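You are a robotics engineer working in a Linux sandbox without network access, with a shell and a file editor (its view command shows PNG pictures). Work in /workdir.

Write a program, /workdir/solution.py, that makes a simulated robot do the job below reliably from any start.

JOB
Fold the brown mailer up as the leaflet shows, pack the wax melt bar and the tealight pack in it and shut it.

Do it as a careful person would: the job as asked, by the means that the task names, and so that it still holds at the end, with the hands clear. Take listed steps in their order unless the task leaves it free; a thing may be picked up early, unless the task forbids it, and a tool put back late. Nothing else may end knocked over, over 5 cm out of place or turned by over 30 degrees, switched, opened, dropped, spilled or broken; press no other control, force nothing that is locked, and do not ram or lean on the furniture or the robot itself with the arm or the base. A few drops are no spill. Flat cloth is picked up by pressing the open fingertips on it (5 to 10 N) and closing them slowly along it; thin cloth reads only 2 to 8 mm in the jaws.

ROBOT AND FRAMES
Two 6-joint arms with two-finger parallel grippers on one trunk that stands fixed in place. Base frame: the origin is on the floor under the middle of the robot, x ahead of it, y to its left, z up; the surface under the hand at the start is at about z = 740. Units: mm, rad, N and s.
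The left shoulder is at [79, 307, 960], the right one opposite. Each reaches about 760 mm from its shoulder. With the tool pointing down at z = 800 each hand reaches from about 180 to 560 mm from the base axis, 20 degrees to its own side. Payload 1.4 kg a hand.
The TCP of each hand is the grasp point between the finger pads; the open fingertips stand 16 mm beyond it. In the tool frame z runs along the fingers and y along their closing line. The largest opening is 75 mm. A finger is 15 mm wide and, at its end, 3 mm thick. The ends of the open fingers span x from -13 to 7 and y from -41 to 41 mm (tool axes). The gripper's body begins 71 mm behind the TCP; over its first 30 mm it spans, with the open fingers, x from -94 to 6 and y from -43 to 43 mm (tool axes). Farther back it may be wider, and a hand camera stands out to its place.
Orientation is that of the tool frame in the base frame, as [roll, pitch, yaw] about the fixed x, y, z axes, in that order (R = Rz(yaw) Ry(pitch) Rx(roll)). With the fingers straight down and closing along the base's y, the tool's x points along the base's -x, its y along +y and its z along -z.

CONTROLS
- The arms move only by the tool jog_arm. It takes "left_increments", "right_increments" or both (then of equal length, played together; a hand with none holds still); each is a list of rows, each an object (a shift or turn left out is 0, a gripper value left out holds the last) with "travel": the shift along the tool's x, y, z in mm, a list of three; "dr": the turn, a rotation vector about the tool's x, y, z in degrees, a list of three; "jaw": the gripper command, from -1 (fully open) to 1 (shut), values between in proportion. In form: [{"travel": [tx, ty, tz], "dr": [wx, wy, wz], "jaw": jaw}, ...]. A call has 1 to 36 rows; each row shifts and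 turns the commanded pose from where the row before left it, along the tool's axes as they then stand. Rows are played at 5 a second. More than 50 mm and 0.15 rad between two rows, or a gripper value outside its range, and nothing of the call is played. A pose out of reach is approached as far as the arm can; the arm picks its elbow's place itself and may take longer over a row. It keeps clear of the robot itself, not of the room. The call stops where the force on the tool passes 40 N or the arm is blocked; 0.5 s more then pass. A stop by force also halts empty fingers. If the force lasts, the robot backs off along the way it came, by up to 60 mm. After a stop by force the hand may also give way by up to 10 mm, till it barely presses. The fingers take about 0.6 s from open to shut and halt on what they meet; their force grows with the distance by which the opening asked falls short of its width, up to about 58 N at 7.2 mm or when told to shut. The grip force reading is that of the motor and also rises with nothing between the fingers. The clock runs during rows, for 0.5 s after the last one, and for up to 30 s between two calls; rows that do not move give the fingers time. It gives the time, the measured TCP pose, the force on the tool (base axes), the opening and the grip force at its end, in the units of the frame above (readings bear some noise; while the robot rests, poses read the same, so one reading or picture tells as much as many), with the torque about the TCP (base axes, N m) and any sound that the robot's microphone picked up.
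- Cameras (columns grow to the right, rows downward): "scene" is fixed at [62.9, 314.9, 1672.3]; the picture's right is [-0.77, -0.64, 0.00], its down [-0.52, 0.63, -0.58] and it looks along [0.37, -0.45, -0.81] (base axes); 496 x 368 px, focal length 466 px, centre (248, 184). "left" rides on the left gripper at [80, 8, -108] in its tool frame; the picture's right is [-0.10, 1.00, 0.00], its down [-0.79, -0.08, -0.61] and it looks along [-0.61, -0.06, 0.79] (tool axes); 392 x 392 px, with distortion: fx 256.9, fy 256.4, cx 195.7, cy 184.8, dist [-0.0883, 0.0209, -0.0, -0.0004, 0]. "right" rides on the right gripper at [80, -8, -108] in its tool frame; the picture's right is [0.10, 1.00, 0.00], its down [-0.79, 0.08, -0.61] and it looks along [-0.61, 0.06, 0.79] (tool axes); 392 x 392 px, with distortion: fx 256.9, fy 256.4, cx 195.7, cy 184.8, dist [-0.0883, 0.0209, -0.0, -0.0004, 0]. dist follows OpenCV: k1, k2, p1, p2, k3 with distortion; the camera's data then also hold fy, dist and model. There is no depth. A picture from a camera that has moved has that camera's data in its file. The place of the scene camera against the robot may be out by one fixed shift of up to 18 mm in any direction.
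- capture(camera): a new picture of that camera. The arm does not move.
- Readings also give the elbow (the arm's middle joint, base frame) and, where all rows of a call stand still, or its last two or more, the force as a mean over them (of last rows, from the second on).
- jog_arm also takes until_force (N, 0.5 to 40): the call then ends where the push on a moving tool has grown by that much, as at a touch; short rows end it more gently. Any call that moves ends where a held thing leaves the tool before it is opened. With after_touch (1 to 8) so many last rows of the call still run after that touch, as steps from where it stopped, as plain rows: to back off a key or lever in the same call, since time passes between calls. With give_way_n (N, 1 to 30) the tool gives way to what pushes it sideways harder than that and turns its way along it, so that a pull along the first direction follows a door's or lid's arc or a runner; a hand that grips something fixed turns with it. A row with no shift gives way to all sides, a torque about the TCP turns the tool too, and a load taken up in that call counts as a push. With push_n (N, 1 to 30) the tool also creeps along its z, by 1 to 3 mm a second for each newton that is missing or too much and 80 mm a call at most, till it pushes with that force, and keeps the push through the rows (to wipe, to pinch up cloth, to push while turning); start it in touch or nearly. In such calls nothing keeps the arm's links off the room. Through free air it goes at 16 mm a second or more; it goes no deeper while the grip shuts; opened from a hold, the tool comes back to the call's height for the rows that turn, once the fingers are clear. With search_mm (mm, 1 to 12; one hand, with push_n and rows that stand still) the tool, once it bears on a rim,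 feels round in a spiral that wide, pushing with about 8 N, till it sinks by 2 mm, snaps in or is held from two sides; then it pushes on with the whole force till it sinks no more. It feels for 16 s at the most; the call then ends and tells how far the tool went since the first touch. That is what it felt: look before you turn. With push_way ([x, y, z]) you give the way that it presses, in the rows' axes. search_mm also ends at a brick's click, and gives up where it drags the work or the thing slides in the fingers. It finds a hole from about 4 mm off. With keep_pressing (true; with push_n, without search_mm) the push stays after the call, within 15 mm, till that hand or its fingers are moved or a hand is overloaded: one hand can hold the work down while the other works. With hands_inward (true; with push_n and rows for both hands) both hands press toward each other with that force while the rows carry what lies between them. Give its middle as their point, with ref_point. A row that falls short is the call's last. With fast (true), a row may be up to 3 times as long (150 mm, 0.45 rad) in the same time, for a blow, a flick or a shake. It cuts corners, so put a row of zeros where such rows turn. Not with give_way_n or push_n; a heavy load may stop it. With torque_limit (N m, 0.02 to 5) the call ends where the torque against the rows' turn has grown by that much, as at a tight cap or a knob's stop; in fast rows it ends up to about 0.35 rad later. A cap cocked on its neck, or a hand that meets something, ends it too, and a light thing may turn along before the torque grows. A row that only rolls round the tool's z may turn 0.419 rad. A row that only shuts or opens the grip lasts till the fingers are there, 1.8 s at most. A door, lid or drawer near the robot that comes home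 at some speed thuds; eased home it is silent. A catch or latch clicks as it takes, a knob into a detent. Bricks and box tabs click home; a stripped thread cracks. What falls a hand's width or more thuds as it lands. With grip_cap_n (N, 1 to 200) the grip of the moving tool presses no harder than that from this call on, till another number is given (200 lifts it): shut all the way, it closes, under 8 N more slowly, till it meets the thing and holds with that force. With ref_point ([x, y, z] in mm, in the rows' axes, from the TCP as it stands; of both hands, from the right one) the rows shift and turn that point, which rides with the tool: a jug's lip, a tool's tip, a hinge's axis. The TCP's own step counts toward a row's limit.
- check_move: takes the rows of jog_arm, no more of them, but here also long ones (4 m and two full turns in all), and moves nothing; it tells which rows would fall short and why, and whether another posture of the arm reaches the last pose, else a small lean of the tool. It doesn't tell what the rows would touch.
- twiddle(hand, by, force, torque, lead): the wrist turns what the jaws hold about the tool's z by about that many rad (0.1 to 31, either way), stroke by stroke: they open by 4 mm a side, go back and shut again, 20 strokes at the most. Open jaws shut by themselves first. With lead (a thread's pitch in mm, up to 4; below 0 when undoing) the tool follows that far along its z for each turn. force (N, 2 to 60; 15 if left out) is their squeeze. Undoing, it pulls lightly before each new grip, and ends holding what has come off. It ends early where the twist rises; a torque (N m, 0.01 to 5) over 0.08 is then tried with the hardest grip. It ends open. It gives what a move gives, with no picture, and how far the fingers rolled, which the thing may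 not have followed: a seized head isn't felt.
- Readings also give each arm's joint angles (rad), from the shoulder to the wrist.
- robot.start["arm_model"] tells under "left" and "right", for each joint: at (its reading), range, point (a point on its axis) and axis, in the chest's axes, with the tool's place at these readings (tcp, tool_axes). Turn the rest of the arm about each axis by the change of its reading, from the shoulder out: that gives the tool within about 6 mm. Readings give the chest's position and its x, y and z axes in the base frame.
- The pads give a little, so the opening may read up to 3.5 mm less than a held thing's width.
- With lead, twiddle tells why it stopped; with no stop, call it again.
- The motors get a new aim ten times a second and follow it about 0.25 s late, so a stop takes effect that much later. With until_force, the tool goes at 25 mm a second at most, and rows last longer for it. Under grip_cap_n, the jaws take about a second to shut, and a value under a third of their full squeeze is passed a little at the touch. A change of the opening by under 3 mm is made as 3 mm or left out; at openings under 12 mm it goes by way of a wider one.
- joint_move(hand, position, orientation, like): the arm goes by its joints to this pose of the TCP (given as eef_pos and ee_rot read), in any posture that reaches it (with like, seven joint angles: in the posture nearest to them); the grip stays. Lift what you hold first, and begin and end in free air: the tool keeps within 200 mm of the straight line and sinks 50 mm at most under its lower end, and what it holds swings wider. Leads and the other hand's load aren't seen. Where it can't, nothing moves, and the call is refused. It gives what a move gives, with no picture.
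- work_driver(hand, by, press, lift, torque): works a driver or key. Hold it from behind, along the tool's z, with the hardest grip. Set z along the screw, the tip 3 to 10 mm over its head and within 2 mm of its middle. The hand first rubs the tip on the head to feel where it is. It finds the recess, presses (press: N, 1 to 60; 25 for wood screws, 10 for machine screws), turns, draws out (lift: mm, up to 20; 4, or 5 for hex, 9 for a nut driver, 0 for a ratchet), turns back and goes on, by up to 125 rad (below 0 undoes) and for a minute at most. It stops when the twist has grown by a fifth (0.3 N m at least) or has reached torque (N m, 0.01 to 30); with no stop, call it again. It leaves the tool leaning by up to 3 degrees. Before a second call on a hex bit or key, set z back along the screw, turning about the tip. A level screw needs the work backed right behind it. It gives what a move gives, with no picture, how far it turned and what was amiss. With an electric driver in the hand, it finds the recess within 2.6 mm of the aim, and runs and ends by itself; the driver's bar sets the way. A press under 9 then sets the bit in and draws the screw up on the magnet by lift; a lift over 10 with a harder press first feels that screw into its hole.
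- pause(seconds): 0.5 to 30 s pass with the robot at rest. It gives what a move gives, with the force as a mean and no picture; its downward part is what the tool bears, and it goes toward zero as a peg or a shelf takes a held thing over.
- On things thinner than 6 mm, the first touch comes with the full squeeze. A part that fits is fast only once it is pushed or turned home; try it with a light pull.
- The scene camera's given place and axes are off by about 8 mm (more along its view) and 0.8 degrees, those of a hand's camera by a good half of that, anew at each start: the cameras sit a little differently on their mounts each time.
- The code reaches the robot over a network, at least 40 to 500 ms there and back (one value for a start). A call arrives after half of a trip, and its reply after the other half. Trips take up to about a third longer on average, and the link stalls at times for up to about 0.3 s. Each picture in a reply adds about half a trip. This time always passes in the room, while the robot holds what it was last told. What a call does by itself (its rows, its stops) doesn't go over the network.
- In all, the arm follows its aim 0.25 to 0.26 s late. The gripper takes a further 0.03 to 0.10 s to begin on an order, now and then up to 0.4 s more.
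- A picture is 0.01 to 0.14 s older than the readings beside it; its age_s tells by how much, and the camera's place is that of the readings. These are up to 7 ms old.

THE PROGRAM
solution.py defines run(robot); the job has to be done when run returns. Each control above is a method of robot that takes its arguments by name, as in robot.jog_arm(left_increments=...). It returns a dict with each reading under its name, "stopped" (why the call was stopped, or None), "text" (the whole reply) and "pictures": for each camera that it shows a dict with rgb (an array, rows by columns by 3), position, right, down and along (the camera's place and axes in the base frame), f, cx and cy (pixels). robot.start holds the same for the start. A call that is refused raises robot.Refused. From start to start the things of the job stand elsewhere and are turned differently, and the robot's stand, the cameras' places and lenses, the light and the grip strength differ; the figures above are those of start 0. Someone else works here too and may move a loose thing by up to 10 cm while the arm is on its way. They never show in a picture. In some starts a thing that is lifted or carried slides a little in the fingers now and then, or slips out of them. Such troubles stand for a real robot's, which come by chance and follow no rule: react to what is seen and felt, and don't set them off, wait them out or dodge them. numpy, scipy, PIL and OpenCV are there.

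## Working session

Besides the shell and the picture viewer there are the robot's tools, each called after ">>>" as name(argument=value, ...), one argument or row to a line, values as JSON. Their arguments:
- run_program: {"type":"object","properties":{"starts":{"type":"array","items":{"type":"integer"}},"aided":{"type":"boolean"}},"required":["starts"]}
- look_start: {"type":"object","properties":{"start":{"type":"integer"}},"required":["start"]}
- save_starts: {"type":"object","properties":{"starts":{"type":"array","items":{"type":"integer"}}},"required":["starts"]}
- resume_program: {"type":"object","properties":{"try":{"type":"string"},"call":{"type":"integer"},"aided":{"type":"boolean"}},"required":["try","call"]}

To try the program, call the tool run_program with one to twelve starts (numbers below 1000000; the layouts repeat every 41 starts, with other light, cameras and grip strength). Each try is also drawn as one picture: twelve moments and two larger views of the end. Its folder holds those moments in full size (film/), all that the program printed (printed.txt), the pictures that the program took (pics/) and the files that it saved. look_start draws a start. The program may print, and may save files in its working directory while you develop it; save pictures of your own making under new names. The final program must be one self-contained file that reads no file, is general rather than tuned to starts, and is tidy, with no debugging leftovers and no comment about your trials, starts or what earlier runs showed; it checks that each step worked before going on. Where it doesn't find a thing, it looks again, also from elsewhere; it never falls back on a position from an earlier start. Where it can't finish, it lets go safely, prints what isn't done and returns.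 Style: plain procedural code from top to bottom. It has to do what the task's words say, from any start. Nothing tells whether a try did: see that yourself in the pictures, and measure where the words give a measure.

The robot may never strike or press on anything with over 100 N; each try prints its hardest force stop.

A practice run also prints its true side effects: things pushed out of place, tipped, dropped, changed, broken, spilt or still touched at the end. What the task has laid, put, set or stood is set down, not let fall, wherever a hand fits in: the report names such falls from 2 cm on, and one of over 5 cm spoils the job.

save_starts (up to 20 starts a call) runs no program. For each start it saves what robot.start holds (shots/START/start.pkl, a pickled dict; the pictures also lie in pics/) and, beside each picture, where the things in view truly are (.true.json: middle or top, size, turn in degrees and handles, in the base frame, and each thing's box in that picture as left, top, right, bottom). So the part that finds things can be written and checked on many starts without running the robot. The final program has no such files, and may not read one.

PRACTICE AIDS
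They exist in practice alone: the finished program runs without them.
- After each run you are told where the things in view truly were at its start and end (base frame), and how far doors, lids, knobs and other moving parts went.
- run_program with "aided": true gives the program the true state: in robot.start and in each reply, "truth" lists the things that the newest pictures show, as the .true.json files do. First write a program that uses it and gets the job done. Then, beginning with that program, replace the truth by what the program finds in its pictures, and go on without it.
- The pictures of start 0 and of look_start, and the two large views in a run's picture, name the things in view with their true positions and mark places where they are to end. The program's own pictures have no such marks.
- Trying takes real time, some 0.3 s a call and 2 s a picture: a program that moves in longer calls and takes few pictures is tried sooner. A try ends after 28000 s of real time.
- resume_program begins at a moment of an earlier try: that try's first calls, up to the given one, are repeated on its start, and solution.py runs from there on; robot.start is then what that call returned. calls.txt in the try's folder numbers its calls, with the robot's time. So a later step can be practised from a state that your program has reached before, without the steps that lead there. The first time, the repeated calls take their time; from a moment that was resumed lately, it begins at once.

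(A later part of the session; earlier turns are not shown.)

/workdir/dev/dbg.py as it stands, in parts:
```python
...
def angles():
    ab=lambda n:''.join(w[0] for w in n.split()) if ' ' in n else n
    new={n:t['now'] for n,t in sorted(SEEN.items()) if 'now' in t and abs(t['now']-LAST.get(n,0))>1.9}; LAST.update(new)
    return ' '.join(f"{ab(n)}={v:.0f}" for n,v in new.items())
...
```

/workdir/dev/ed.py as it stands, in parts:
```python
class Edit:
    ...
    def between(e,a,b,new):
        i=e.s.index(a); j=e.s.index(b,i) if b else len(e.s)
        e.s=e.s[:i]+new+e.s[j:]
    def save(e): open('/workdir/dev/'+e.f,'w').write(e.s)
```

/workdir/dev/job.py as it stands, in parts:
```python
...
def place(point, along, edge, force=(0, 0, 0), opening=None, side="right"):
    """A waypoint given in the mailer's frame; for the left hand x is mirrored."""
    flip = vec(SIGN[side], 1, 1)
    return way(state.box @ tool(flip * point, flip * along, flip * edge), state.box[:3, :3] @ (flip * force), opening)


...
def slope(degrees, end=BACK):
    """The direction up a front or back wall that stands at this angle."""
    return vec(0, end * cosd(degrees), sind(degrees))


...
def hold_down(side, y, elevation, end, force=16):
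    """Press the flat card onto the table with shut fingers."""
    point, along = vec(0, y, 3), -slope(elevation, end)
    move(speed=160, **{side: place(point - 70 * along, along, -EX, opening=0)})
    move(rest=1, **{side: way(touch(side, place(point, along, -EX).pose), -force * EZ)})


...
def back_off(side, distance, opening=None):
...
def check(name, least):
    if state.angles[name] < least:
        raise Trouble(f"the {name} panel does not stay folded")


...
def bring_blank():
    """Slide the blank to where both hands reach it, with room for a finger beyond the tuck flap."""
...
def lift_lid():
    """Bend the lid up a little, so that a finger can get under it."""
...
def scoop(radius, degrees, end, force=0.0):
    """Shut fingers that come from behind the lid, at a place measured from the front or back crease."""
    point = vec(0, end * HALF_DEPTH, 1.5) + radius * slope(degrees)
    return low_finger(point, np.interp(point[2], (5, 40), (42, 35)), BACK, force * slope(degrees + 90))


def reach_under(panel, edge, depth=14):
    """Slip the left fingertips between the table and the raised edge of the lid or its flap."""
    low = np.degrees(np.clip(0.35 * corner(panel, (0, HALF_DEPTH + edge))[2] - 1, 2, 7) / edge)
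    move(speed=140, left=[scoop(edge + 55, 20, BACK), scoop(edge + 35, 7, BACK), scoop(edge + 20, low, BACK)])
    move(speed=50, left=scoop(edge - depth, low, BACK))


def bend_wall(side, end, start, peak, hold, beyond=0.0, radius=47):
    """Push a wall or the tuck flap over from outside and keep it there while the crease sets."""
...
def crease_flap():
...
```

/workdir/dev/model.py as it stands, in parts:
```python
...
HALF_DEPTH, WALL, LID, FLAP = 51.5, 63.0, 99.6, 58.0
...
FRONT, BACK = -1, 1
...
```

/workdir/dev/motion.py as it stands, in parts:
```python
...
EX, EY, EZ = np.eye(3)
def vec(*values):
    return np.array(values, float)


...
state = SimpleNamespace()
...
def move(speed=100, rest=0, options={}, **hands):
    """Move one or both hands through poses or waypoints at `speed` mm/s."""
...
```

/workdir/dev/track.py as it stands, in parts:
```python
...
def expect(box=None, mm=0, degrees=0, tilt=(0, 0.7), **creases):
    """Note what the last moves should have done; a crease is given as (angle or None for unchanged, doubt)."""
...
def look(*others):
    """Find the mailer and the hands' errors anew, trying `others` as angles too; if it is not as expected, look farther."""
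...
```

```bash
cd /workdir; cat dev/motion.py
```

```text
import re
from contextlib import suppress
from types import SimpleNamespace

import cv2
import numpy as np
from scipy.spatial.transform import Rotation

# ---------------------------------------------------------------- geometry

SIDES = ("left", "right")
SIGN = {"left": -1, "right": 1}
OTHER = {"left": "right", "right": "left"}
TABLE_Z = 740.0
EX, EY, EZ = np.eye(3)


def vec(*values):
    return np.array(values, float)


def sind(degrees):
    return np.sin(np.radians(degrees))


def cosd(degrees):
    return np.cos(np.radians(degrees))


def wrap(degrees):
    return (degrees + 180) % 360 - 180


def unit(v):
    v = np.asarray(v, float)
    return v / np.linalg.norm(v)


def turn(rotvec):
    return cv2.Rodrigues(np.asarray(rotvec, float))[0]


def rotvec_of(matrix):
    return Rotation.from_matrix(matrix).as_rotvec()


def about(axis, degrees):
    return turn(unit(axis) * np.radians(degrees))


def frame(rotation=np.eye(3), origin=(0, 0, 0)):
    result = np.eye(4)
    result[:3, :3], result[:3, 3] = rotation, origin
    return result


def apply(transform, points):
    return np.asarray(points, float) @ transform[:3, :3].T + transform[:3, 3]


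def invert(transform):
    return frame(transform[:3, :3].T, -transform[:3, :3].T @ transform[:3, 3])


def blend(a, b, share):
    rotation = a[:3, :3] @ turn(share * rotvec_of(a[:3, :3].T @ b[:3, :3]))
    return frame(rotation, a[:3, 3] + share * (b[:3, 3] - a[:3, 3]))


def flat_pose(x, y, degrees):
    return frame(about(EZ, degrees), (x, y, TABLE_Z))


def heading(pose):
    return np.degrees(np.arctan2(pose[1, 0], pose[0, 0]))


def tool(point, along, edge):
    """Fingertip pose: fingers pointing `along`, their straight edge facing `edge`."""
    z = unit(along)
    x = unit(edge - z * (z @ edge))
    return frame(np.stack([x, np.cross(z, x), z], 1), point)


# ---------------------------------------------------------------- arms

JOINTS = [0, 1, 3, 4, 5, 6]
TIP = frame(origin=(0, 0, 16))
STIFFNESS = vec(80, 80, 80, 10, 10, 10)
LAG = np.radians([0.31, 1.08, 0.85, 1.0, 0.87, 0.8])
SAG = np.radians([0.0, 0.5, 0.5, 10.0, 13.0, 10.0])
# How far the joints keep from their limits; with the elbow nearly straight, friction would read as a large force.
MARGIN = np.array([[0.035, 0.035, 0.65, 0.035, 0.035, 0.035], [-0.035] * 6])
ROW_MM, ROW_RAD = 46.0, 0.14
NO_ERROR = np.zeros(9)

state = SimpleNamespace()


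class Trouble(Exception):
    """A step did not work."""


def set_up(robot):
    state.robot, state.reply, state.arms, state.clicks = robot, robot.start, {}, 0
    chest = vec(*robot.start["chest position"])
    for side in SIDES:
        model = robot.start["arm_model"][side]
        home = frame(Rotation.from_matrix(np.array(model["tool_axes"]).T).as_matrix(), model["tcp"] + chest)
        arm = SimpleNamespace(
            at=np.array(model["at"])[JOINTS], limits=np.array(model["range"])[JOINTS],
            points=np.array(model["point"])[JOINTS] + chest,
            axes=np.array([unit(model["axis"][j]) for j in JOINTS]), home=home @ TIP,
            jaw=-1.0, error=NO_ERROR, lean=np.zeros(6), force=np.zeros(3), adrift=False, grip=None)
        state.arms[side] = arm
        arm.aim = read_tip(side)
        arm.goal = read_joints(side)


def forward(side, q, error=NO_ERROR):
    """Fingertip pose, Jacobian and joint places at the readings q; an arm's error is six angles and a shift."""
    arm = state.arms[side]
    rotation, shift, q = np.eye(3), error[6:], q + error[:6]
    points, axes = np.empty((6, 3)), np.empty((6, 3))
    for j in range(6):
        points[j], axes[j] = rotation @ arm.points[j] + shift, rotation @ arm.axes[j]
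        rotation = rotation @ turn(arm.axes[j] * (q[j] - arm.at[j]))
        shift = points[j] - rotation @ arm.points[j]
    pose = frame(rotation, shift) @ arm.home
    return pose, np.vstack([np.cross(axes, pose[:3, 3] - points).T, axes.T]), points


def inverse(side, pose, q, error=NO_ERROR, margin=MARGIN):
    """Joint angles for a fingertip pose; where it is out of reach the lean gives way, not the place."""
    low, high = state.arms[side].limits.T + margin
    weight = vec(1, 1, 1, 25, 25, 25)
    q = np.clip(q, low, high)
    for _ in range(60):
        now, jacobian, _ = forward(side, q, error)
        miss = np.r_[pose[:3, 3] - now[:3, 3], cv2.Rodrigues(pose[:3, :3] @ now[:3, :3].T)[0].ravel()]
        jacobian = jacobian * weight[:, None]
        for _ in range(3):
            step = np.linalg.solve(jacobian.T @ jacobian + 2.0 * np.eye(6), jacobian.T @ (miss * weight))
            stuck = ((q <= low) & (step < 0)) | ((q >= high) & (step > 0))
            if not stuck.any():
                break
            jacobian[:, stuck] = 0
        q = np.clip(q + step * min(1.0, 0.3 / (np.abs(step).max() + 1e-9)), low, high)
        if np.abs(step).max() < 1e-4:
            break
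    return q, np.linalg.norm(miss[:3]), np.degrees(np.linalg.norm(miss[3:]))


def read_tip(side):
    rotation = Rotation.from_euler("xyz", state.reply[side + "_ee_rot"]).as_matrix()
    return frame(rotation, state.reply[side + "_eef_pos"]) @ TIP


def read_joints(side):
    return inverse(side, read_tip(side), np.array(state.reply[side + "_joint angles"])[JOINTS], margin=[[-0.05], [0.05]])[0]


def tip(side):
    """Where the fingertips are, with the measured error of this arm taken out."""
    return forward(side, read_joints(side), state.arms[side].error)[0]


def goal(side):
    return forward(side, state.arms[side].goal, state.arms[side].error)[0]


def opening_of(side):
    return state.reply[side + "_opening"]


def jaw_for(opening):
    return float(np.clip(1 - opening / 37.5, -1, 1))


def way(pose, force=(0, 0, 0), opening=None):
    return SimpleNamespace(pose=pose, force=np.asarray(force, float), opening=opening)


def sag(side, q):
    """By how much each joint must be led to bear the part of the hand's weight that the motors miss."""
    pose, jacobian, points = forward(side, q)
    return SAG * np.cross(jacobian[3:].T, apply(pose, (-30, 0, -130)) - points)[:, 2] / 1000


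def order_for(side, q, force=np.zeros(3)):
    """The aim that brings the joints to q: each is led by its friction and by the wanted force."""
    arm = state.arms[side]
    arm.lean = np.clip(arm.lean + (q - arm.goal) / np.radians(0.12), -1, 1)
    arm.goal, arm.force = q, force
    torque = forward(side, q)[1][:3].T @ force / 1000
    order = q + LAG * arm.lean + sag(side, q) + torque / STIFFNESS
    return forward(side, np.clip(order, *(arm.limits.T + [[0.005], [-0.005]])))[0]


def plan_rows(side, ways, shares):
    """Rows that lead along straight lines through the waypoints."""
    arm = state.arms[side]
    rows, start, force = [], goal(side), arm.force
    for point, part in zip(ways, shares):
        for share in part:
            q, miss, lean = inverse(side, blend(start, point.pose, share), arm.goal, arm.error)
            rows.append((order_for(side, q, force + (point.force - force) * share), point.opening))
        if miss > 2 or lean > 6 or q[4] < 0.25: print('IK', side, 'miss %.0f lean %.0f' % (miss, lean), np.round(q, 2).tolist())
        start, force = point.pose, point.force
    return rows


def row_shares(span, speed, last):
    """Shares of a stretch at the ends of its rows; a last stretch slows down, so that the arm does not overshoot."""
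    brake = [mm for mm in (12.0, 3.0) if last and mm < 0.6 * min(span, speed / 5)]
    cruise = 1 - max(brake, default=0) / max(span, 1e-6)
    count = max(1, int(np.ceil(cruise * span / (speed / 5) - 0.2)))
    return list(np.linspace(0, cruise, count + 1)[1:]) + [1 - mm / span for mm in brake[1:]] + [1.0] * bool(brake)


def posture(side, pose):
    """Joint angles for a pose, found from the middle of the joints' ranges."""
    arm = state.arms[side]
    offset = pose[:3, 3] - arm.points[0]
    swing = np.arctan2(offset[1], offset[0]) * arm.axes[0, 2]
    found = [inverse(side, pose, vec(swing, 0.4, 1.7, 0.6, 1.3, roll), arm.error) for roll in (0, -1.4, 1.4)]
    return min(found, key=lambda result: round(result[1] + result[2]))


def fly(speed=220, **hands):
    """Go through free air by the joints; the fingertips keep above the straight line between both ends."""
    ends = {side: way(point) if isinstance(point, np.ndarray) else point for side, point in hands.items()}
    joints = {side: (state.arms[side].goal, posture(side, end.pose)[0]) for side, end in ends.items()}
    spans = [max(np.linalg.norm((ends[side].pose - goal(side))[:3, 3]), 170 * np.abs(b - a).max())
             for side, (a, b) in joints.items()]
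    shares = row_shares(max(spans), speed, True)
    rows = {side: [] for side in ends}
    for side, (a, b) in joints.items():
        first, last = forward(side, a)[0][:3, 3], forward(side, b)[0][:3, 3]
        for share in shares:
            q = a + share * (b - a)
            pose = frame(forward(side, q)[0][:3, :3], first + share * (last - first))
            rows[side].append((order_for(side, inverse(side, pose, q)[0]), ends[side].opening))
    play(rows)
    anchor(*ends)


def anchor(*sides):
    """In free air: state the aims outright, since after a stop they are known only roughly."""
    for side in sides:
        arm = state.arms[side]
        if arm.adrift:
            pose = arm.aim @ invert(TIP)
            with suppress(state.robot.Refused):
                state.reply = state.robot.joint_move(
                    hand=side, position=pose[:3, 3].tolist(), like=state.reply[side + "_joint angles"],
                    orientation=Rotation.from_matrix(pose[:3, :3]).as_euler("xyz").tolist())
                arm.adrift = False


def split_rows(rows):
    """The same rows of absolute aims, with long steps divided."""
    last, result = {side: state.arms[side].aim for side in rows}, {side: [] for side in rows}
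    for row in zip(*rows.values()):
        steps = [TIP @ invert(last[side]) @ aim @ invert(TIP) for side, (aim, _) in zip(rows, row)]
        parts = 1 + int(max(max(np.linalg.norm(step[:3, 3]) / ROW_MM, np.linalg.norm(rotvec_of(step[:3, :3])) / ROW_RAD)
                            for step in steps))
        for side, (aim, opening) in zip(rows, row):
            result[side] += [(blend(last[side], aim, (part + 1) / parts), opening) for part in range(parts)]
            last[side] = aim
    return result


def increment(side, aim, opening):
    arm = state.arms[side]
    step = TIP @ invert(arm.aim) @ aim @ invert(TIP)
    arm.aim, arm.jaw = aim, arm.jaw if opening is None else jaw_for(opening)
    return {"travel": step[:3, 3].tolist(), "dr": np.degrees(rotvec_of(step[:3, :3])).tolist(), "jaw": arm.jaw}


def play(rows, **options):
    """Send rows of absolute fingertip aims. After a harmless stop both hands take up their aims again and go on."""
    stops = 0
    while any(rows.values()):
        rows = split_rows(rows)
        aims = {side: state.arms[side].aim for side in SIDES}
        state.reply = state.robot.jog_arm(**{side + "_increments": [increment(side, *row) for row in part[:36]]
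                                             for side, part in rows.items()}, **options)
        state.clicks += "click" in state.reply["text"]
        fault = state.reply["stopped"] or next((line for line in state.reply["text"].splitlines() if "short" in line), None)
        count, done = len(next(iter(rows.values()))), 36
        if fault:
            print("STOP", fault[:150])
            stops += 1
            for side in SIDES:
                state.arms[side].aim, state.arms[side].adrift = read_tip(side), True
            if stops > 3 or "blocked" in fault or "force" in fault:
                for side in SIDES:
                    state.arms[side].goal, state.arms[side].force = read_joints(side), np.zeros(3)
                raise Trouble("a move was stopped: " + fault)
            rows = {side: rows.get(side, [(aims[side], None)] * count) for side in SIDES}
            done = min(int(re.search(r"row (\d+)|$", fault).group(1) or 1), count - ("short" not in fault))
        rows = {side: part[done:] for side, part in rows.items()}


def move(speed=100, rest=0, options={}, **hands):
    """Move one or both hands through poses or waypoints at `speed` mm/s."""
    paths = {}
    for side, path in hands.items():
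        path = path if isinstance(path, list) else [path]
        paths[side] = [way(point) if isinstance(point, np.ndarray) else point for point in path]
    length = max(len(path) for path in paths.values())
    spans = np.zeros(length)
    for side, path in paths.items():
        path += [path[-1]] * (length - len(path))
        poses = [goal(side)] + [point.pose for point in path]
        for k, (a, b) in enumerate(zip(poses, poses[1:])):
            spans[k] = max(spans[k], np.linalg.norm(b[:3, 3] - a[:3, 3]),
                           200 * np.linalg.norm(rotvec_of(a[:3, :3].T @ b[:3, :3])))
    shares = [row_shares(span, speed, k == length - 1) for k, span in enumerate(spans)]
    rows = {side: plan_rows(side, path, shares) for side, path in paths.items()}
    play({side: part + [part[-1]] * rest for side, part in rows.items()}, **options)


def touch(side, pose, depth=5.0, height=12.0):
    """Set the fingertips down near `pose` and stay where they landed."""
    move(speed=120, **{side: frame(origin=(0, 0, height)) @ pose})
    move(speed=35, rest=1, **{side: frame(origin=(0, 0, -depth)) @ pose})
    state.arms[side].goal = read_joints(side)
    return tip(side)
```

```bash
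cd /workdir; cat dev/track.py; ls runs | tail -30
```

```text
# ---------------------------------------------------------------- keeping track of the mailer and the hands
# One vector holds what is not known exactly: the mailer's x, y and heading, its tilt about the back crease, the
# angles of its creases, a steady and a wandering part of each arm's error, and the error of the scene camera.

TILT = 3
SLOT = {name: 4 + k for k, name in enumerate(HINGES)}
STEADY = {"left": np.arange(20, 29), "right": np.arange(29, 38)}
WANDER = {"left": np.arange(38, 47), "right": np.arange(47, 56)}
SCENE = np.arange(56, 62)
ITEMS = {"tealight pack": (120, 42, 19), "wax melt bar": (100, 42, 18)}
SURE, LOST = 0.3, 0.18
WANDER_SIZE = np.r_[np.radians([0.25, 0.25, 0.25, 0.6, 0.5, 0.5]), 1.5, 1.5, 2.0]


def start_tracking():
    spread = np.zeros((62, 62))
    spread[SCENE, SCENE] = vec(0.012, 0.012, 0.012, 10, 10, 14) ** 2
    for side in SIDES:
        steady = np.diag(np.r_[np.radians([1.5, 3, 4.5, 4.5, 2.5, 2.5]), 10, 10, 10] ** 2)
        at_tip = np.hstack([forward(side, read_joints(side))[1][:3], np.eye(3)])
        gain = steady @ at_tip.T @ np.linalg.inv(at_tip @ steady @ at_tip.T + 8 ** 2 * np.eye(3))
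        spread[np.ix_(STEADY[side], STEADY[side])] = steady - gain @ at_tip @ steady
        spread[WANDER[side], WANDER[side]] = WANDER_SIZE ** 2
        state.arms[side].last_seen = np.zeros(9)
        state.arms[side].mount = invert(read_tip(side)) @ given_pose(state.reply["pictures"][side])
    adopt(belief_of(np.zeros(62), spread))
    state.last_angles, state.locked, state.items, state.tried, state.views = dict(state.angles), set(), {}, set(), []


def assume(belief, slots, values, doubts):
    """The belief with some of its values set anew."""
    mean, spread = belief.mean.copy(), belief.spread.copy()
    mean[slots], spread[slots], spread[:, slots] = values, 0, 0
    spread[slots, slots] = np.square(doubts)
    return belief_of(mean, spread)


def expect(box=None, mm=0, degrees=0, tilt=(0, 0.7), **creases):
    """Note what the last moves should have done; a crease is given as (angle or None for unchanged, doubt)."""
    belief = assume(state.belief, TILT, *tilt)
    if box is not None:
        belief.mean[:3] = *box[:2, 3], heading(box)
    belief.spread[:3, :3] += np.diag([mm, mm, degrees]) ** 2
    for name, (angle, doubt) in creases.items():
        belief = assume(belief, SLOT[name], belief.mean[SLOT[name]] if angle is None else angle, doubt)
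    adopt(belief)


def adopt(belief):
    state.belief, state.box = belief, flat_pose(*belief.mean[:3])
    state.angles = {name: belief.mean[slot] for name, slot in SLOT.items()}
    for side in SIDES:
        state.arms[side].error = belief.mean[STEADY[side]] + belief.mean[WANDER[side]]


def panel_poses(values):
    angles = {name: values[slot] + values[TILT] * (name == "back") for name, slot in SLOT.items()}
    rotation, hinge = about(-EX, values[TILT]), HALF_DEPTH * EY
    return flat_pose(*values[:3]) @ frame(rotation, hinge - rotation @ hinge) @ np.array(list(fold(angles).values()))


def take_view(camera, picture=None):
    picture = picture or state.robot.capture(camera=camera)["pictures"][camera]
    view = SimpleNamespace(camera=camera, picture=picture, layers=colour_layers(picture["rgb"]))
    if camera in SIDES:
        arm, view.joints = state.arms[camera], read_joints(camera)
        now = np.r_[view.joints, arm.force / 20]
        kept = np.exp(-0.05 - np.linalg.norm(now - arm.last_seen) / 0.5)
        arm.last_seen, wander = now, WANDER[camera]
        for values in (state.belief.mean, state.belief.spread, state.belief.spread.T):
            values[wander] *= kept
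        state.belief.spread[wander, wander] += (1 - kept ** 2) * WANDER_SIZE ** 2
    return view


def camera_pose(view, values):
    if view.camera == "scene":
        return given_pose(view.picture) @ frame(turn(values[SCENE[:3]]), values[SCENE[3:]])
    error = values[STEADY[view.camera]] + values[WANDER[view.camera]]
    return forward(view.camera, view.joints, error)[0] @ state.arms[view.camera].mount


def fit(views, belief):
    belief = belief_of(belief.mean, belief.spread)
    for view in views:
        own = SCENE if view.camera == "scene" else np.r_[STEADY[view.camera], WANDER[view.camera]]
        belief = align(view.picture, view.layers, belief, np.r_[:20, own],
                       lambda values: invert(camera_pose(view, values)) @ panel_poses(values))
    return belief


def quality(belief):
    return belief.score / (belief.seen.sum() + 20)


def likely_places(view, prior, count=3):
    """Search the whole table for the mailer's outline; once seen, it is not taken to have turned right round."""
    values, found, swing = prior.mean.copy(), [], 72 if state.views else 180
    to_camera = invert(camera_pose(view, values))
    red = cv2.blur(view.layers[..., 0], (3, 3))
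    shifts = np.array([(x, y, 0) for x in range(-150, 171, 10) for y in range(-260, 221, 10)]) @ to_camera[:3, :3].T
    for degrees in prior.mean[2] + np.arange(-swing, swing, 6):
        values[:3] = 420, 0, degrees
        poses = to_camera @ panel_poses(values)
        edges = edges_in_view(view.picture, poses, everywhere=True)
        rim = np.flatnonzero(edges.kind == OUTLINE)[::2]
        spots = pixels(view.picture, placed(poses, edges.panel[rim], edges.point[rim]) + shifts[:, None])
        inner, outer = (cv2.remap(np.dstack([red, view.layers[..., 2]]), np.float32(spots + side * edges.normal[rim]),
                                  None, cv2.INTER_LINEAR) for side in (-4, 4))
        score = (np.clip(inner[..., 0] - outer[..., 0], -0.06, 0.08) * inner[..., 1] * outer[..., 1]).sum(1)
        found.append((score.max(), *(shifts[score.argmax()] @ to_camera[:3, :3])[:2] + (420, 0), degrees))
    places = []
    for _, *spot in sorted(found, reverse=True):
        if all(abs(wrap(spot[2] - other[2])) > 15 for other in places):
            places.append(spot)
    return places[:count]


def search(views, prior):
    """The best fit, wherever on the table the mailer is."""
    fits = [fit(views[k:] + views[:k], assume(prior, [0, 1, 2], spot, (25, 25, 5)))
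            for k, view in enumerate(views) for spot in likely_places(view, prior)]
    return max(fits, key=lambda belief: belief.score)


def best_fit(views, prior):
    """Fit the pictures from what is expected; a panel that was to move far, or does not show, is tried at other angles too."""
    best = max(fit(views, prior), fit(views[::-1], prior), key=lambda belief: belief.score)
    for number, name in enumerate(HINGES, 1):
        expected, before = prior.mean[SLOT[name]], state.last_angles[name]
        trials = [(angle, 3) for angle in np.linspace(before, expected, int(abs(expected - before) / 20) + 1)[:-1]]
        if (name not in state.locked and best.seen[number] > 3
                and best.matched[number] < 0.1 * best.seen[number] < quality(best) * best.seen[number]):
            trials += [(expected - 20, 6), (expected + 20, 6)]
        for angle, margin in trials:
            trial = assume(prior, SLOT[name], angle, 10)
            found = fit(views, trial)
            if found.score > best.score + margin and found.matched[number] > 0.3 * found.seen[number]:
                prior, best = trial, found
    return best


def widened(belief, mm, degrees, crease):
    spread = belief.spread.copy()
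    spread[:20, :20] += np.diag([mm, mm, degrees, crease / 4] + [crease * (name not in state.locked) for name in HINGES]) ** 2
    return belief_of(belief.mean, spread)


def settle(views, belief):
    report(views, belief)
    if quality(belief) < LOST:
        raise Trouble("the mailer is not to be seen as it should be")
    adopt(belief)
    state.views, state.last_angles = views, dict(state.angles)


def look(*others):
    """Find the mailer and the hands' errors anew, trying `others` as angles too; if it is not as expected, look farther."""
    views = [take_view(camera) for camera in SIDES]
    prior = widened(state.belief, 1.2, 0.6, 1.2)
    starts = [prior] + [assume(prior, [SLOT[name] for name in angles], list(angles.values()), 5) for angles in others]
    best = max((best_fit(views, start) for start in starts), key=lambda belief: belief.score)
    if quality(best) < SURE:
        views.append(take_view("scene"))
        best = max((best_fit(views, start) for start in (prior, widened(prior, 25, 10, 4))), key=lambda belief: belief.score)
    if quality(best) < SURE:
        found = search(views[::-1], widened(prior, 0, 0, 4))
        found = best_fit(views, assume(prior, [0, 1, 2], found.mean[:3], (8, 8, 3)))
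        best = found if quality(found) > SURE else best
    settle(views, best)


def look_anew():
    """After a mishap: try every loose panel at all its angles, and the mailer at all places."""
    views = [take_view(camera) for camera in ("left", "right", "scene")]
    prior = widened(state.belief, 25, 10, 4)
    best = fit(views, prior)
    for attempt in range(2):
        for name in (name for name in HINGES if name not in state.locked):
            for angle in range(-40 if name == "lid" else 0, 101, 20):
                trial = assume(prior, SLOT[name], angle, 10)
                found = fit(views, trial) if abs(angle - best.mean[SLOT[name]]) > 12 else best
                if found.score > best.score + 4:
                    prior, best = assume(trial, [0, 1, 2], found.mean[:3], (15, 15, 6)), found
        if quality(best) > SURE or attempt:
            break
        prior = assume(prior, [0, 1, 2], search(views[::-1], prior).mean[:3], (10, 10, 4))
        best = fit(views, prior)
    settle(views, best)


def top_view(view, height):
    """The picture's log colours as they lie on a level plane, at 2 mm a pixel, and where that plane is in view."""
    x, y = np.meshgrid(np.arange(200, 700, 2.0), np.arange(-620, 620, 2.0))
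    points = apply(invert(camera_pose(view, state.belief.mean)), np.dstack([x, y, np.full_like(x, height)]))
    spots = np.float32(np.where(points[..., 2:] > 30, pixels(view.picture, points), -9))
    logs = np.log(cv2.GaussianBlur(view.picture["rgb"].astype(np.float32), (0, 0), 0.8) + 6)
    flat = cv2.remap(logs, spots, None, cv2.INTER_LINEAR)
    return flat, flat.min(2) > 1.7, np.dstack([x, y])


def find_item(view, name, floor=0):
    """How well, and where, an item's colour and size show in a picture."""
    length, width, height = ITEMS[name]
    flat, seen, places = top_view(view, TABLE_Z + floor + height / 2)
    red, green, blue = flat.transpose(2, 0, 1)
    wood = seen & (red - green > 0.05) & (green - blue > 0.15) & (green > 4.2)
    if wood.sum() < 500:
        return 0.0, None
    warm, yellow = (layer - np.median(layer[wood]) for layer in (red - green, green - blue))
    if name == "tealight pack":
        mask = (yellow - 2.5 * warm > 0.3) & (yellow > 0.15)
    else:
        mask = (yellow < -0.25) & (red + blue - 2 * green > 0.06)
    mask = cv2.morphologyEx(np.float32(mask & seen & (green > 4.0)), cv2.MORPH_CLOSE, np.ones((5, 5)))
    foreign = np.float32(seen & (green > 4.2) & ((yellow < -0.2) | (warm < -0.12)) | (mask > 0))
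    across, down = np.meshgrid(np.arange(-80, 81, 2.0), np.arange(-80, 81, 2.0))
    best = (0.0, None)
    for degrees in np.arange(0, 180, 3.0):
        outside = np.maximum(abs(across * cosd(degrees) + down * sind(degrees)) - length / 2,
                             abs(down * cosd(degrees) - across * sind(degrees)) - width / 2)
        inner, ring = np.clip(0.5 - outside / 8, 0, 1), np.clip(1 - abs(outside - 10) / 8, 0, 1)
        match = cv2.filter2D(mask, -1, inner / inner.sum()) - cv2.filter2D(foreign, -1, ring / ring.sum())
        _, score, _, (column, row) = cv2.minMaxLoc(match)
        if score > best[0]:
            best = score, flat_pose(*places[row, column], degrees)
    return best


def note_items(views):
    """Keep the best sighting of each item."""
    for name in ITEMS:
        score, pose = max((find_item(view, name) for view in views), key=lambda found: found[0])
        if score > 0.62:
            state.items[name] = pose
111_start2051
111_start2053
111_start2055
111_start2058
111_start2064
111_start2066
111_start2076
111_start2079
111_start2082
111_start2085
111_start2088
112_start2091
112_start2117
113_start2092
113_start2094
113_start2096
113_start2099
113_start2104
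113_start2105
113_start2107
113_start2120
113_start2123
113_start2126
113_start2129
113_start2158
114_start2126
115_start2126
116_start2126
117_start2126
118_start2126
```

```bash
cd /workdir/dev; cat ed.py; cat loop.py; cat exp.py; cat b.sh; grep -n "WALL\b.*=\|FLAP_TIP *=\|WORK_X *=" model.py | head; cat ../runs/113_start2092/printed.txt ../runs/113_start2094/printed.txt ../runs/113_start2158/printed.txt
```

```text
class Edit:
    def __init__(e,f): e.f=f; e.s=open('/workdir/dev/'+f).read()
    def rep(e,a,b):
        assert e.s.count(a)>=1,a
        e.s=e.s.replace(a,b)
    def between(e,a,b,new):
        i=e.s.index(a); j=e.s.index(b,i) if b else len(e.s)
        e.s=e.s[:i]+new+e.s[j:]
    def save(e): open('/workdir/dev/'+e.f,'w').write(e.s)
TRIES=3
def run(robot):
    name=begin(robot); names=[s.__name__ for s in STEPS]; state.views=getattr(state,'views',[]); brief=[]
    try:
        for s in STEPS[names.index(name) if name in names else 0:]:
            for attempt in range(TRIES):
                try:
                    state.step=s.__name__
                    if attempt: mark('re%d_'%attempt+s.__name__); recover()
                    mark(s.__name__+(str(attempt+1) if attempt else '')); print(s.__name__,'%.0f c%d'%(state.reply['time_s'],state.robot.n)); s(); break
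                except (Trouble,robot.Refused) as t:
                    print('TROUBLE',t); brief.append('%s: %s'%(s.__name__,str(t)[:70]))
            else: mark('trouble'); break
        else: mark('end'); stand_clear(); brief.append('END')
    finally:
        if LOG: pickle.dump((LOG,dict(state.arms)),open('log.pkl','wb'))
        open('dev.txt','w').write(OUT.getvalue()); sys.stdout.write('\n'.join(brief)+'\n')
#!/bin/bash
# usage: b.sh [-r run mark] files...
cd /workdir/dev
if [ "$1" = -r ]; then R=$(ls -d ../runs/$2*); M=$3; shift 3; cat "$@" > ../solution.py
python3 - $R $M <<'P'
import sys,pickle,base64,os,types
m=pickle.load(open(sys.argv[1]+'/marks.pkl','rb'))
if sys.argv[2] not in m: print('marks:',list(m)); sys.exit()
b=m[sys.argv[2]]; open('../solution.py','a').write('\nRESUME=%r\n'%base64.b64encode(b))
print('resume',os.path.basename(sys.argv[1]),'call',pickle.loads(b)[1])
P
else cat "$@" > ../solution.py; fi
4:HALF_DEPTH, WALL, LID, FLAP = 51.5, 63.0, 99.6, 58.0
5:FLAP_TIP = HALF_DEPTH + WALL + LID + FLAP
7:WORK_X = 405.0
crease_flap: the flap panel does not stay folded
fold_left_ears: a move was stopped: stopped in row 8 (left hand): the force on the tool passed its limit at 40 N (the readings are from after the stop); the commanded pose is now the measured one
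The mailer is folded, packed and shut.
crease_flap: the flap panel does not stay folded
The mailer is folded, packed and shut.
crease_flap: the flap panel does not stay folded
The mailer is folded, packed and shut.
```

```bash
cd /workdir/dev; cp job.py job_118.py; python3 - <<'P'
from ed import Edit
e=Edit('job.py')
e.between("def crease_flap():","def start_front_crease","""def crease_flap():
    \"\"\"The tuck flap is creased while the lid still lies on the table, where it can be held down.\"\"\"
    for peak in (122, 140):
        if state.angles["flap"] > 54:
            return
        if state.angles["flap"] < 25:
            bring_blank()
            lift_lid()
            reach_under("flap", WALL + LID + FLAP, 18)
            back_off("right", 40)
        else:
            move(speed=160, left=scoop(WALL + LID + FLAP + 30, 18, BACK), right=place(vec(0, 90, 110), -slope(48, FRONT), -EX))
        hold_down("right", 178, 48, FRONT, 14)
        bend_wall("left", BACK, 14, peak, 3, WALL + LID, 42)
        back_off("right", 90)
        back_off("left", 90)
        expect(mm=5, degrees=3, back=(3, 3), lid=(2, 3), flap=(65, 15))
        look()
    check("flap", 42)


""")
e.save()
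P
echo "STEPS=STEPS[:3]" > short.py
./b.sh motion.py model.py see.py track.py dbg.py job.py short.py loop.py; sed -n 1,200p dbg.py
```

```text
# ---- development helpers
import pickle, time, base64, io, sys, builtins
OUT=io.StringIO()
def print(*a,**k): builtins.print(*a,**k,file=OUT)
np.set_printoptions(precision=1,suppress=True,linewidth=200)
STRICT=False; VERBOSE=False; RESUME=None; PEEK=True
SEEN={}; MARKS={}; LAST={}; LOG=[]
def short(n):
    n=n.replace('brown mailer ','')
    return {'front wall':'front','back wall':'back','tuck flap':'flap'}.get(n,n.replace('wall top','top').replace(' wall',''))
class Counter:
    def __init__(s,robot,n): s.robot,s.n,s.start,s.Refused=robot,n,robot.start,robot.Refused
    def __getattr__(s,name):
        def call(**k):
            r=getattr(s.robot,name)(**k); s.n+=1
            for t in r.get('truth',[]): SEEN[short(t['name'])]=dict(t,call=s.n)
            for l in r.get('text','').splitlines():
                if any(w in l.lower() for w in ('sound','click','heard','thud')): print('SOUND',l)
            return r
        return call
def begin(robot):
    if RESUME is None:
        set_up(robot); state.robot=Counter(robot,0); start_tracking()
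        for t in robot.start.get('truth',[]): SEEN[short(t['name'])]=dict(t,call=0)
        return None
    name,n,saved,seen=pickle.loads(base64.b64decode(RESUME))
    state.__dict__.update(saved); state.robot=Counter(robot,n); SEEN.update(seen)
    return {'crease_wings':'fold_wings'}.get(name,name)
def mark(name):
    saved={k:v for k,v in state.__dict__.items() if k not in('robot','views')}
    saved['reply']={k:v for k,v in state.reply.items() if k not in('pictures','truth')}
    MARKS[name]=pickle.dumps((name,state.robot.n,saved,SEEN)); pickle.dump(MARKS,open('marks.pkl','wb'))
def true_box():
    t=SEEN['brown mailer']; return frame(about(EZ,t['yaw']),[t['centre'][0],t['centre'][1],740.])
def angles():
    ab=lambda n:''.join(w[0] for w in n.split()) if ' ' in n else n
    new={n:t['now'] for n,t in sorted(SEEN.items()) if 'now' in t and abs(t['now']-LAST.get(n,0))>1.9}; LAST.update(new)
    return ' '.join(f"{ab(n)}={v:.0f}" for n,v in new.items())
def pose_text():
    m=SEEN['brown mailer']; return '[%.0f %.0f y%.0f%s]'%(*m['centre'][:2],m['yaw'],' t%d'%m['tilt'] if m['tilt'] else '')
def say(tag): print(' ',tag,pose_text(),angles())
def show(side,tag=''):
    B=state.box; t=invert(B)@tip(side); g=invert(B)@goal(side)
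    print(f"{tag} {side[0]} goal",g[:3,3],'err',t[:3,3]-g[:3,3],'felt',B[:3,:3].T@felt(side),pose_text(),angles())
def peek(tag):
    if PEEK and 'truth' in state.robot.start: say('  .'+tag)
def cap(c):
    return state.robot.capture(camera=c)['pictures'][c]
ab=lambda n:''.join(w[0] for w in n.split()) if ' ' in n else n
def report(views,b):
    m=b.mean; text='  L%d c%d q%.2f%s'%(len(LOG),state.robot.n,quality(b),'*'*(len(views)>2))
    if 'truth' in state.robot.start:
        t=SEEN['brown mailer']; d=(*(m[:2]-t['centre'][:2]),wrap(m[2]-t['yaw']))
        bad=' '.join('%s~%.0f'%(ab(n),m[SLOT[n]]+m[3]*(n=='back')) for n in HINGES if n in SEEN and SEEN[n]['call']>state.robot.n-3 and abs(m[SLOT[n]]+m[3]*(n=='back')-SEEN[n]['now'])>6)
        print(text,pose_text(),angles(),*(['| d[%.0f %.0f %.0f]'%d] if max(abs(d[0]),abs(d[1]),2*abs(d[2]))>6 else []),*(['|',bad] if bad else []))
    else:
        new={n:m[SLOT[n]] for n in HINGES if abs(m[SLOT[n]]-LAST.get(n,0))>4}; LAST.update(new)
        print(text,'[%.0f %.0f y%.0f]'%tuple(m[:3]),' '.join('%s=%.0f'%(ab(n),v) for n,v in new.items()))
    vs=[]
    for v in views:
        p=dict(v.picture); p['rgb']=cv2.imencode('.png',np.ascontiguousarray(p['rgb']))[1]; vs.append(dict(camera=v.camera,picture=p,joints=getattr(v,'joints',None)))
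    LOG.append(dict(step=state.step,call=state.robot.n,views=vs,seen=dict(SEEN),prior=(state.belief.mean,np.float32(state.belief.spread)),mean=m,locked=set(state.locked),last=dict(state.last_angles),mounts={s:state.arms[s].mount for s in SIDES}))
def report_item(name):
    p=state.items[name]; t=SEEN.get(name)
    print('  item',p[:2,3],round(heading(p)),*(('d',p[:2,3]-t['centre'][:2],round((heading(p)-t['yaw']+90)%180-90)) if t else ()))
def report_packed(name,score,offset):
    t=SEEN.get(name)
    print('  packed',round(score,2),offset,*(('true',apply(invert(true_box()),t['centre'])[:2]) if t else ()))
def felt(side):
    """Force of the fingertips on the work, from the give of the joints."""
    arm = state.arms[side]
    q = read_joints(side)
    order = inverse(side, arm.aim, q, margin=[[-0.05], [0.05]])[0]
    torque = STIFFNESS * (order - q - sag(side, q))
    doubt = STIFFNESS * LAG
    jacobian = forward(side, q)[1][:3].T / 1000
    return np.linalg.lstsq(jacobian / doubt[:, None], torque / doubt, rcond=None)[0]
```

>>> run_program(
  starts=[2092,2094,2158],
)

```text
start 2092: the program ran to its end; ended at 182 s after 91 calls; force stops 0; side effects: none; picture: runs/119_start2092/film.png
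truly, at the start (base frame, mm): brown mailer middle [310.0, -194.0, 741.0], turned -85.0 degrees; wax melt bar middle [412.0, 173.0, 749.0], turned -110.0 degrees; brown mailer inside top [314.0, -194.0, 743.0], turned -85.0 degrees; tealight pack middle [425.0, -410.0, 749.0], turned -106.0 degrees; brown mailer right inner wall middle [325.0, -382.0, 741.0], turned to -0.0 degrees (shut 90.0, open 0.0); brown mailer right wall top middle [323.0, -348.0, 741.0], turned to -0.0 degrees (shut 90.0, open 0.0); brown mailer right outer wall middle [320.0, -314.0, 741.0], turned to -0.0 degrees (shut 90.0, open 0.0); brown mailer right back ear middle [400.0, -295.0, 741.0], turned to 0.0 degrees (shut 90.0, open 0.0); brown mailer right front ear middle [238.0, -308.0, 741.0], turned to -0.0 degrees (shut 90.0, open 0.0); lavender pane middle [553.0, 370.0, 807.0], turned -90.0 degrees; brown mailer right lid wing middle [482.0, -281.0, 741.0], turned to 0.0 degrees (shut 90.0, open 0.0); heather pane middle [553.0, 495.0, 807.0], turned -90.0 degrees; brown mailer back wall middle [393.0, -188.0, 741.0], turned to -0.0 degrees (shut 90.0, open 0.0); brown mailer front wall middle [228.0, -201.0, 741.0], turned to 0.0 degrees (shut 90.0, open 0.0); brown mailer lid middle [474.0, -181.0, 741.0], turned to -0.0 degrees (shut 90.0, open 0.0); brown mailer tuck flap middle [552.0, -175.0, 741.0], turned to -0.0 degrees (shut 90.0, open 0.0)
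truly, at the end (base frame, mm): brown mailer middle [407.0, -188.0, 742.0], turned 5.0 degrees; wax melt bar middle [414.0, 171.0, 749.0], turned -109.0 degrees; brown mailer inside top [407.0, -184.0, 743.0], turned 5.0 degrees; tealight pack middle [454.0, -418.0, 749.0], turned -132.0 degrees; brown mailer left outer wall middle [288.0, -199.0, 742.0], turned to 0.0 degrees (shut 90.0, open 0.0); brown mailer left wall top middle [253.0, -202.0, 742.0], turned to -0.0 degrees (shut 90.0, open 0.0); brown mailer left front ear middle [307.0, -279.0, 742.0], turned to 0.2 degrees (shut 90.0, open 0.0); brown mailer left back ear middle [293.0, -116.0, 745.0], turned to 0.0 degrees (shut 90.0, open 0.0); brown mailer left inner wall middle [219.0, -204.0, 742.0], turned to -0.0 degrees (shut 90.0, open 0.0); brown mailer front wall middle [414.0, -271.0, 742.0], turned to 0.0 degrees (shut 90.0, open 0.0); brown mailer back wall middle [400.0, -106.0, 745.0], turned to 6.5 degrees (shut 90.0, open 0.0); brown mailer tuck flap middle [389.0, 27.0, 788.0], turned to 76.4 degrees (shut 90.0, open 0.0); brown mailer left lid wing middle [294.0, -34.0, 754.0], turned to 0.0 degrees (shut 90.0, open 0.0); brown mailer lid middle [393.0, -25.0, 754.0], turned to 0.1 degrees (shut 90.0, open 0.0); brown mailer right outer wall middle [527.0, -178.0, 742.0], turned to 0.0 degrees (shut 90.0, open 0.0); brown mailer right front ear middle [521.0, -260.0, 742.0], turned to 0.6 degrees (shut 90.0, open 0.0)
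truly, parts that move: brown mailer right inner wall turns from 90 (shut) to 0 (open) degrees: -0 at the start, -0 to 0.1 on the way, 0.1 at the end; brown mailer right wall top turns from 90 (shut) to 0 (open) degrees: -0 at the start, -0.1 to -0 on the way, -0.1 at the end; brown mailer right outer wall turns from 90 (shut) to 0 (open) degrees: -0 at the start, -0 to -0 on the way, 0 at the end; brown mailer right back ear turns from 90 (shut) to 0 (open) degrees: 0 at the start, 0 to 0 on the way, 0 at the end; brown mailer right front ear turns from 90 (shut) to 0 (open) degrees: -0 at the start, -0 to 0.6 on the way, 0.6 at the end; brown mailer right lid wing turns from 90 (shut) to 0 (open) degrees: 0 at the start, 0 to 0.1 on the way, 0.1 at the end; brown mailer back wall turns from 90 (shut) to 0 (open) degrees: -0 at the start, -0 to 27.2 on the way, 6.5 at the end; brown mailer front wall turns from 90 (shut) to 0 (open) degrees: 0 at the start, 0 to 0.1 on the way, 0 at the end
END

start 2094: the program ran to its end; ended at 143 s after 76 calls; force stops 0; side effects: none; picture: runs/119_start2094/film.png
truly, at the start (base frame, mm): brown mailer middle [396.0, -69.0, 741.0], turned -105.0 degrees; wax melt bar middle [384.0, 268.0, 749.0], turned -115.0 degrees; brown mailer inside top [400.0, -70.0, 743.0], turned -105.0 degrees; tealight pack middle [397.0, -419.0, 749.0], turned -85.0 degrees; brown mailer right inner wall middle [346.0, -251.0, 741.0], turned to -0.0 degrees (shut 90.0, open 0.0); brown mailer right wall top middle [355.0, -218.0, 741.0], turned to -0.0 degrees (shut 90.0, open 0.0); brown mailer right outer wall middle [364.0, -185.0, 741.0], turned to -0.0 degrees (shut 90.0, open 0.0); brown mailer right front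 ear middle [289.0, -151.0, 741.0], turned to -0.0 degrees (shut 90.0, open 0.0); brown mailer right back ear middle [446.0, -194.0, 741.0], turned to 0.0 degrees (shut 90.0, open 0.0); brown mailer left front ear middle [346.0, 56.0, 741.0], turned to -0.0 degrees (shut 90.0, open 0.0); brown mailer front wall middle [316.0, -47.0, 741.0], turned to 0.0 degrees (shut 90.0, open 0.0); brown mailer right lid wing middle [528.0, -209.0, 741.0], turned to 0.0 degrees (shut 90.0, open 0.0); brown mailer back wall middle [476.0, -91.0, 741.0], turned to -0.0 degrees (shut 90.0, open 0.0); brown mailer left outer wall middle [428.0, 47.0, 741.0], turned to -0.0 degrees (shut 90.0, open 0.0); brown mailer left wall top middle [437.0, 80.0, 741.0], turned to -0.0 degrees (shut 90.0, open 0.0); brown mailer left inner wall middle [446.0, 113.0, 741.0], turned to -0.0 degrees (shut 90.0, open 0.0)
truly, at the end (base frame, mm): brown mailer middle [397.0, -89.0, 742.0], turned 3.0 degrees; wax melt bar middle [336.0, 311.0, 749.0], turned -121.0 degrees; brown mailer inside top [397.0, -85.0, 743.0], turned 3.0 degrees; tealight pack middle [397.0, -419.0, 749.0], turned -85.0 degrees; brown mailer tuck flap middle [383.0, 134.0, 787.0], turned to 61.6 degrees (shut 90.0, open 0.0); brown mailer left front ear middle [294.0, -176.0, 742.0], turned to 0.1 degrees (shut 90.0, open 0.0); brown mailer front wall middle [402.0, -171.0, 742.0], turned to 0.0 degrees (shut 90.0, open 0.0); brown mailer left lid wing middle [287.0, 69.0, 755.0], turned to 0.1 degrees (shut 90.0, open 0.0); brown mailer left outer wall middle [277.0, -96.0, 742.0], turned to 0.0 degrees (shut 90.0, open 0.0); brown mailer lid middle [387.0, 75.0, 755.0], turned to 0.1 degrees (shut 90.0, open 0.0); brown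 mailer left wall top middle [242.0, -98.0, 742.0], turned to -0.0 degrees (shut 90.0, open 0.0); brown mailer left inner wall middle [208.0, -100.0, 742.0], turned to -0.0 degrees (shut 90.0, open 0.0); brown mailer left back ear middle [285.0, -14.0, 745.0], turned to 0.0 degrees (shut 90.0, open 0.0); brown mailer right lid wing middle [487.0, 81.0, 755.0], turned to 0.1 degrees (shut 90.0, open 0.0); brown mailer right front ear middle [509.0, -164.0, 742.0], turned to 0.0 degrees (shut 90.0, open 0.0); brown mailer back wall middle [392.0, -6.0, 745.0], turned to 7.0 degrees (shut 90.0, open 0.0)
truly, parts that move: brown mailer right inner wall turns from 90 (shut) to 0 (open) degrees: -0 at the start, -0 to 0.2 on the way, 0 at the end; brown mailer right wall top turns from 90 (shut) to 0 (open) degrees: -0 at the start, -0.1 to -0 on the way, -0 at the end; brown mailer right outer wall turns from 90 (shut) to 0 (open) degrees: -0 at the start, -0 to -0 on the way, 0 at the end; brown mailer right front ear turns from 90 (shut) to 0 (open) degrees: -0 at the start, -0 to -0 on the way, 0 at the end; brown mailer right back ear turns from 90 (shut) to 0 (open) degrees: 0 at the start, 0 to 0 on the way, 0 at the end; brown mailer left front ear turns from 90 (shut) to 0 (open) degrees: -0 at the start, -0 to 0.1 on the way, 0.1 at the end; brown mailer front wall turns from 90 (shut) to 0 (open) degrees: 0 at the start, 0 to 0.1 on the way, 0 at the end; brown mailer right lid wing turns from 90 (shut) to 0 (open) degrees: 0 at the start, 0 to 0.1 on the way, 0.1 at the end
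END

start 2158: the program ran to its end; ended at 165 s after 87 calls; force stops 1, the hardest at 40 N; side effects: none; picture: runs/119_start2158/film.png
truly, at the start (base frame, mm): brown mailer middle [397.0, -144.0, 741.0], turned -41.0 degrees; wax melt bar middle [391.0, 209.0, 749.0], turned -96.0 degrees; brown mailer inside top [399.0, -141.0, 743.0], turned -41.0 degrees; tealight pack middle [392.0, -364.0, 749.0], turned -92.0 degrees; brown mailer front wall middle [342.0, -206.0, 741.0], turned to 0.0 degrees (shut 90.0, open 0.0); brown mailer left inner wall middle [254.0, -20.0, 741.0], turned to -0.0 degrees (shut 90.0, open 0.0); brown mailer left wall top middle [280.0, -42.0, 741.0], turned to -0.0 degrees (shut 90.0, open 0.0); brown mailer left outer wall middle [306.0, -65.0, 741.0], turned to -0.0 degrees (shut 90.0, open 0.0); brown mailer left back ear middle [369.0, -11.0, 741.0], turned to 0.0 degrees (shut 90.0, open 0.0); brown mailer left front ear middle [262.0, -134.0, 741.0], turned to -0.0 degrees (shut 90.0, open 0.0); brown mailer right front ear middle [424.0, -276.0, 741.0], turned to -0.0 degrees (shut 90.0, open 0.0); brown mailer left lid wing middle [429.0, 46.0, 741.0], turned to 0.0 degrees (shut 90.0, open 0.0); brown mailer right outer wall middle [487.0, -222.0, 741.0], turned to -0.0 degrees (shut 90.0, open 0.0); brown mailer back wall middle [451.0, -81.0, 741.0], turned to -0.0 degrees (shut 90.0, open 0.0); brown mailer right wall top middle [513.0, -245.0, 741.0], turned to -0.0 degrees (shut 90.0, open 0.0); brown mailer right back ear middle [531.0, -153.0, 741.0], turned to 0.0 degrees (shut 90.0, open 0.0)
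truly, at the end (base frame, mm): brown mailer middle [412.0, -157.0, 742.0], turned 4.0 degrees; wax melt bar middle [405.0, 184.0, 749.0], turned -93.0 degrees; brown mailer inside top [411.0, -153.0, 743.0], turned 4.0 degrees; tealight pack middle [392.0, -364.0, 749.0], turned -92.0 degrees; brown mailer left outer wall middle [292.0, -167.0, 742.0], turned to 0.0 degrees (shut 90.0, open 0.0); brown mailer left front ear middle [311.0, -247.0, 742.0], turned to 0.0 degrees (shut 90.0, open 0.0); brown mailer left wall top middle [257.0, -169.0, 742.0], turned to -0.0 degrees (shut 90.0, open 0.0); brown mailer tuck flap middle [395.0, 60.0, 787.0], turned to 74.3 degrees (shut 90.0, open 0.0); brown mailer left inner wall middle [223.0, -172.0, 742.0], turned to -0.0 degrees (shut 90.0, open 0.0); brown mailer front wall middle [418.0, -240.0, 742.0], turned to 0.0 degrees (shut 90.0, open 0.0); brown mailer left back ear middle [298.0, -85.0, 745.0], turned to 0.0 degrees (shut 90.0, open 0.0); brown mailer back wall middle [405.0, -75.0, 745.0], turned to 6.4 degrees (shut 90.0, open 0.0); brown mailer left lid wing middle [299.0, -2.0, 754.0], turned to 0.0 degrees (shut 90.0, open 0.0); brown mailer lid middle [399.0, 6.0, 754.0], turned to 0.1 degrees (shut 90.0, open 0.0); brown mailer right front ear middle [525.0, -230.0, 742.0], turned to 0.0 degrees (shut 90.0, open 0.0); brown mailer right outer wall middle [531.0, -148.0, 742.0], turned to 0.0 degrees (shut 90.0, open 0.0)
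truly, parts that move: brown mailer front wall turns from 90 (shut) to 0 (open) degrees: 0 at the start, 0 to 0 on the way, 0 at the end; brown mailer left inner wall turns from 90 (shut) to 0 (open) degrees: -0 at the start, -0 to -0 on the way, -0 at the end; brown mailer left wall top turns from 90 (shut) to 0 (open) degrees: -0 at the start, -0 to -0 on the way, -0 at the end; brown mailer left outer wall turns from 90 (shut) to 0 (open) degrees: -0 at the start, -0 to -0 on the way, 0 at the end; brown mailer left back ear turns from 90 (shut) to 0 (open) degrees: 0 at the start, 0 to 0 on the way, 0 at the end; brown mailer left front ear turns from 90 (shut) to 0 (open) degrees: -0 at the start, -0 to 0.1 on the way, 0 at the end; brown mailer right front ear turns from 90 (shut) to 0 (open) degrees: -0 at the start, -0 to -0 on the way, 0 at the end; brown mailer left lid wing turns from 90 (shut) to 0 (open) degrees: 0 at the start, 0 to 0 on the way, 0 at the end
END
```

```bash
cd /workdir; for s in 2092 2094 2158; do echo == $s; cat runs/119_start$s/dev.txt; done; cp dev/sol_113.py solution.py
```

```text
== 2092
calibrate 0 c0
  mount left 1.39
  mount right 1.53
survey 7 c3
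  L0 c7 q0.55* [318 -191 y-85] 
crease_flap 9 c7
  L1 c13 q0.53 [334 -181 y-65] 
  L2 c19 q0.58 [367 -176 y-33] 
  L3 c25 q0.62 [405 -178 y6] 
  L4 c28 q0.61 [402 -177 y5] 
  L5 c48 q0.72 [403 -176 y6] back=6
  L6 c66 q0.55 [406 -183 y5] back=0 flap=54
  L7 c81 q0.63 [406 -184 y5] back=6 flap=75
== 2094
calibrate 0 c0
  mount left 1.43
  mount right 1.5
survey 6 c3
  L0 c7 q0.71* [397 -66 y-105] 
crease_flap 8 c7
  L1 c13 q0.72 [367 -40 y-75] 
  L2 c19 q0.60 [360 -66 y-36] 
  L3 c25 q0.68 [398 -80 y3] 
  L4 c28 q0.72 [396 -79 y3] 
  L5 c48 q0.78 [395 -80 y3] back=7
  L6 c66 q0.68 [396 -84 y3] flap=60
== 2158
calibrate 0 c0
  mount left 1.43
  mount right 1.57
survey 6 c3
  L0 c7 q0.80* [402 -143 y-41] 
crease_flap 8 c7
STOP stopped in row 13 (left hand): the force on the tool passed its limit at 40 N (the readings are from after the stop); the commanded pose is now the me
  L1 c15 q0.73 [413 -135 y-10] 
  L2 c21 q0.67 [412 -140 y5] 
  L3 c24 q0.72 [411 -138 y5] 
  L4 c44 q0.76 [412 -138 y5] back=6
  L5 c62 q0.51 [414 -151 y5] back=0 flap=45
  L6 c77 q0.61 [414 -153 y4] back=6 flap=73
```

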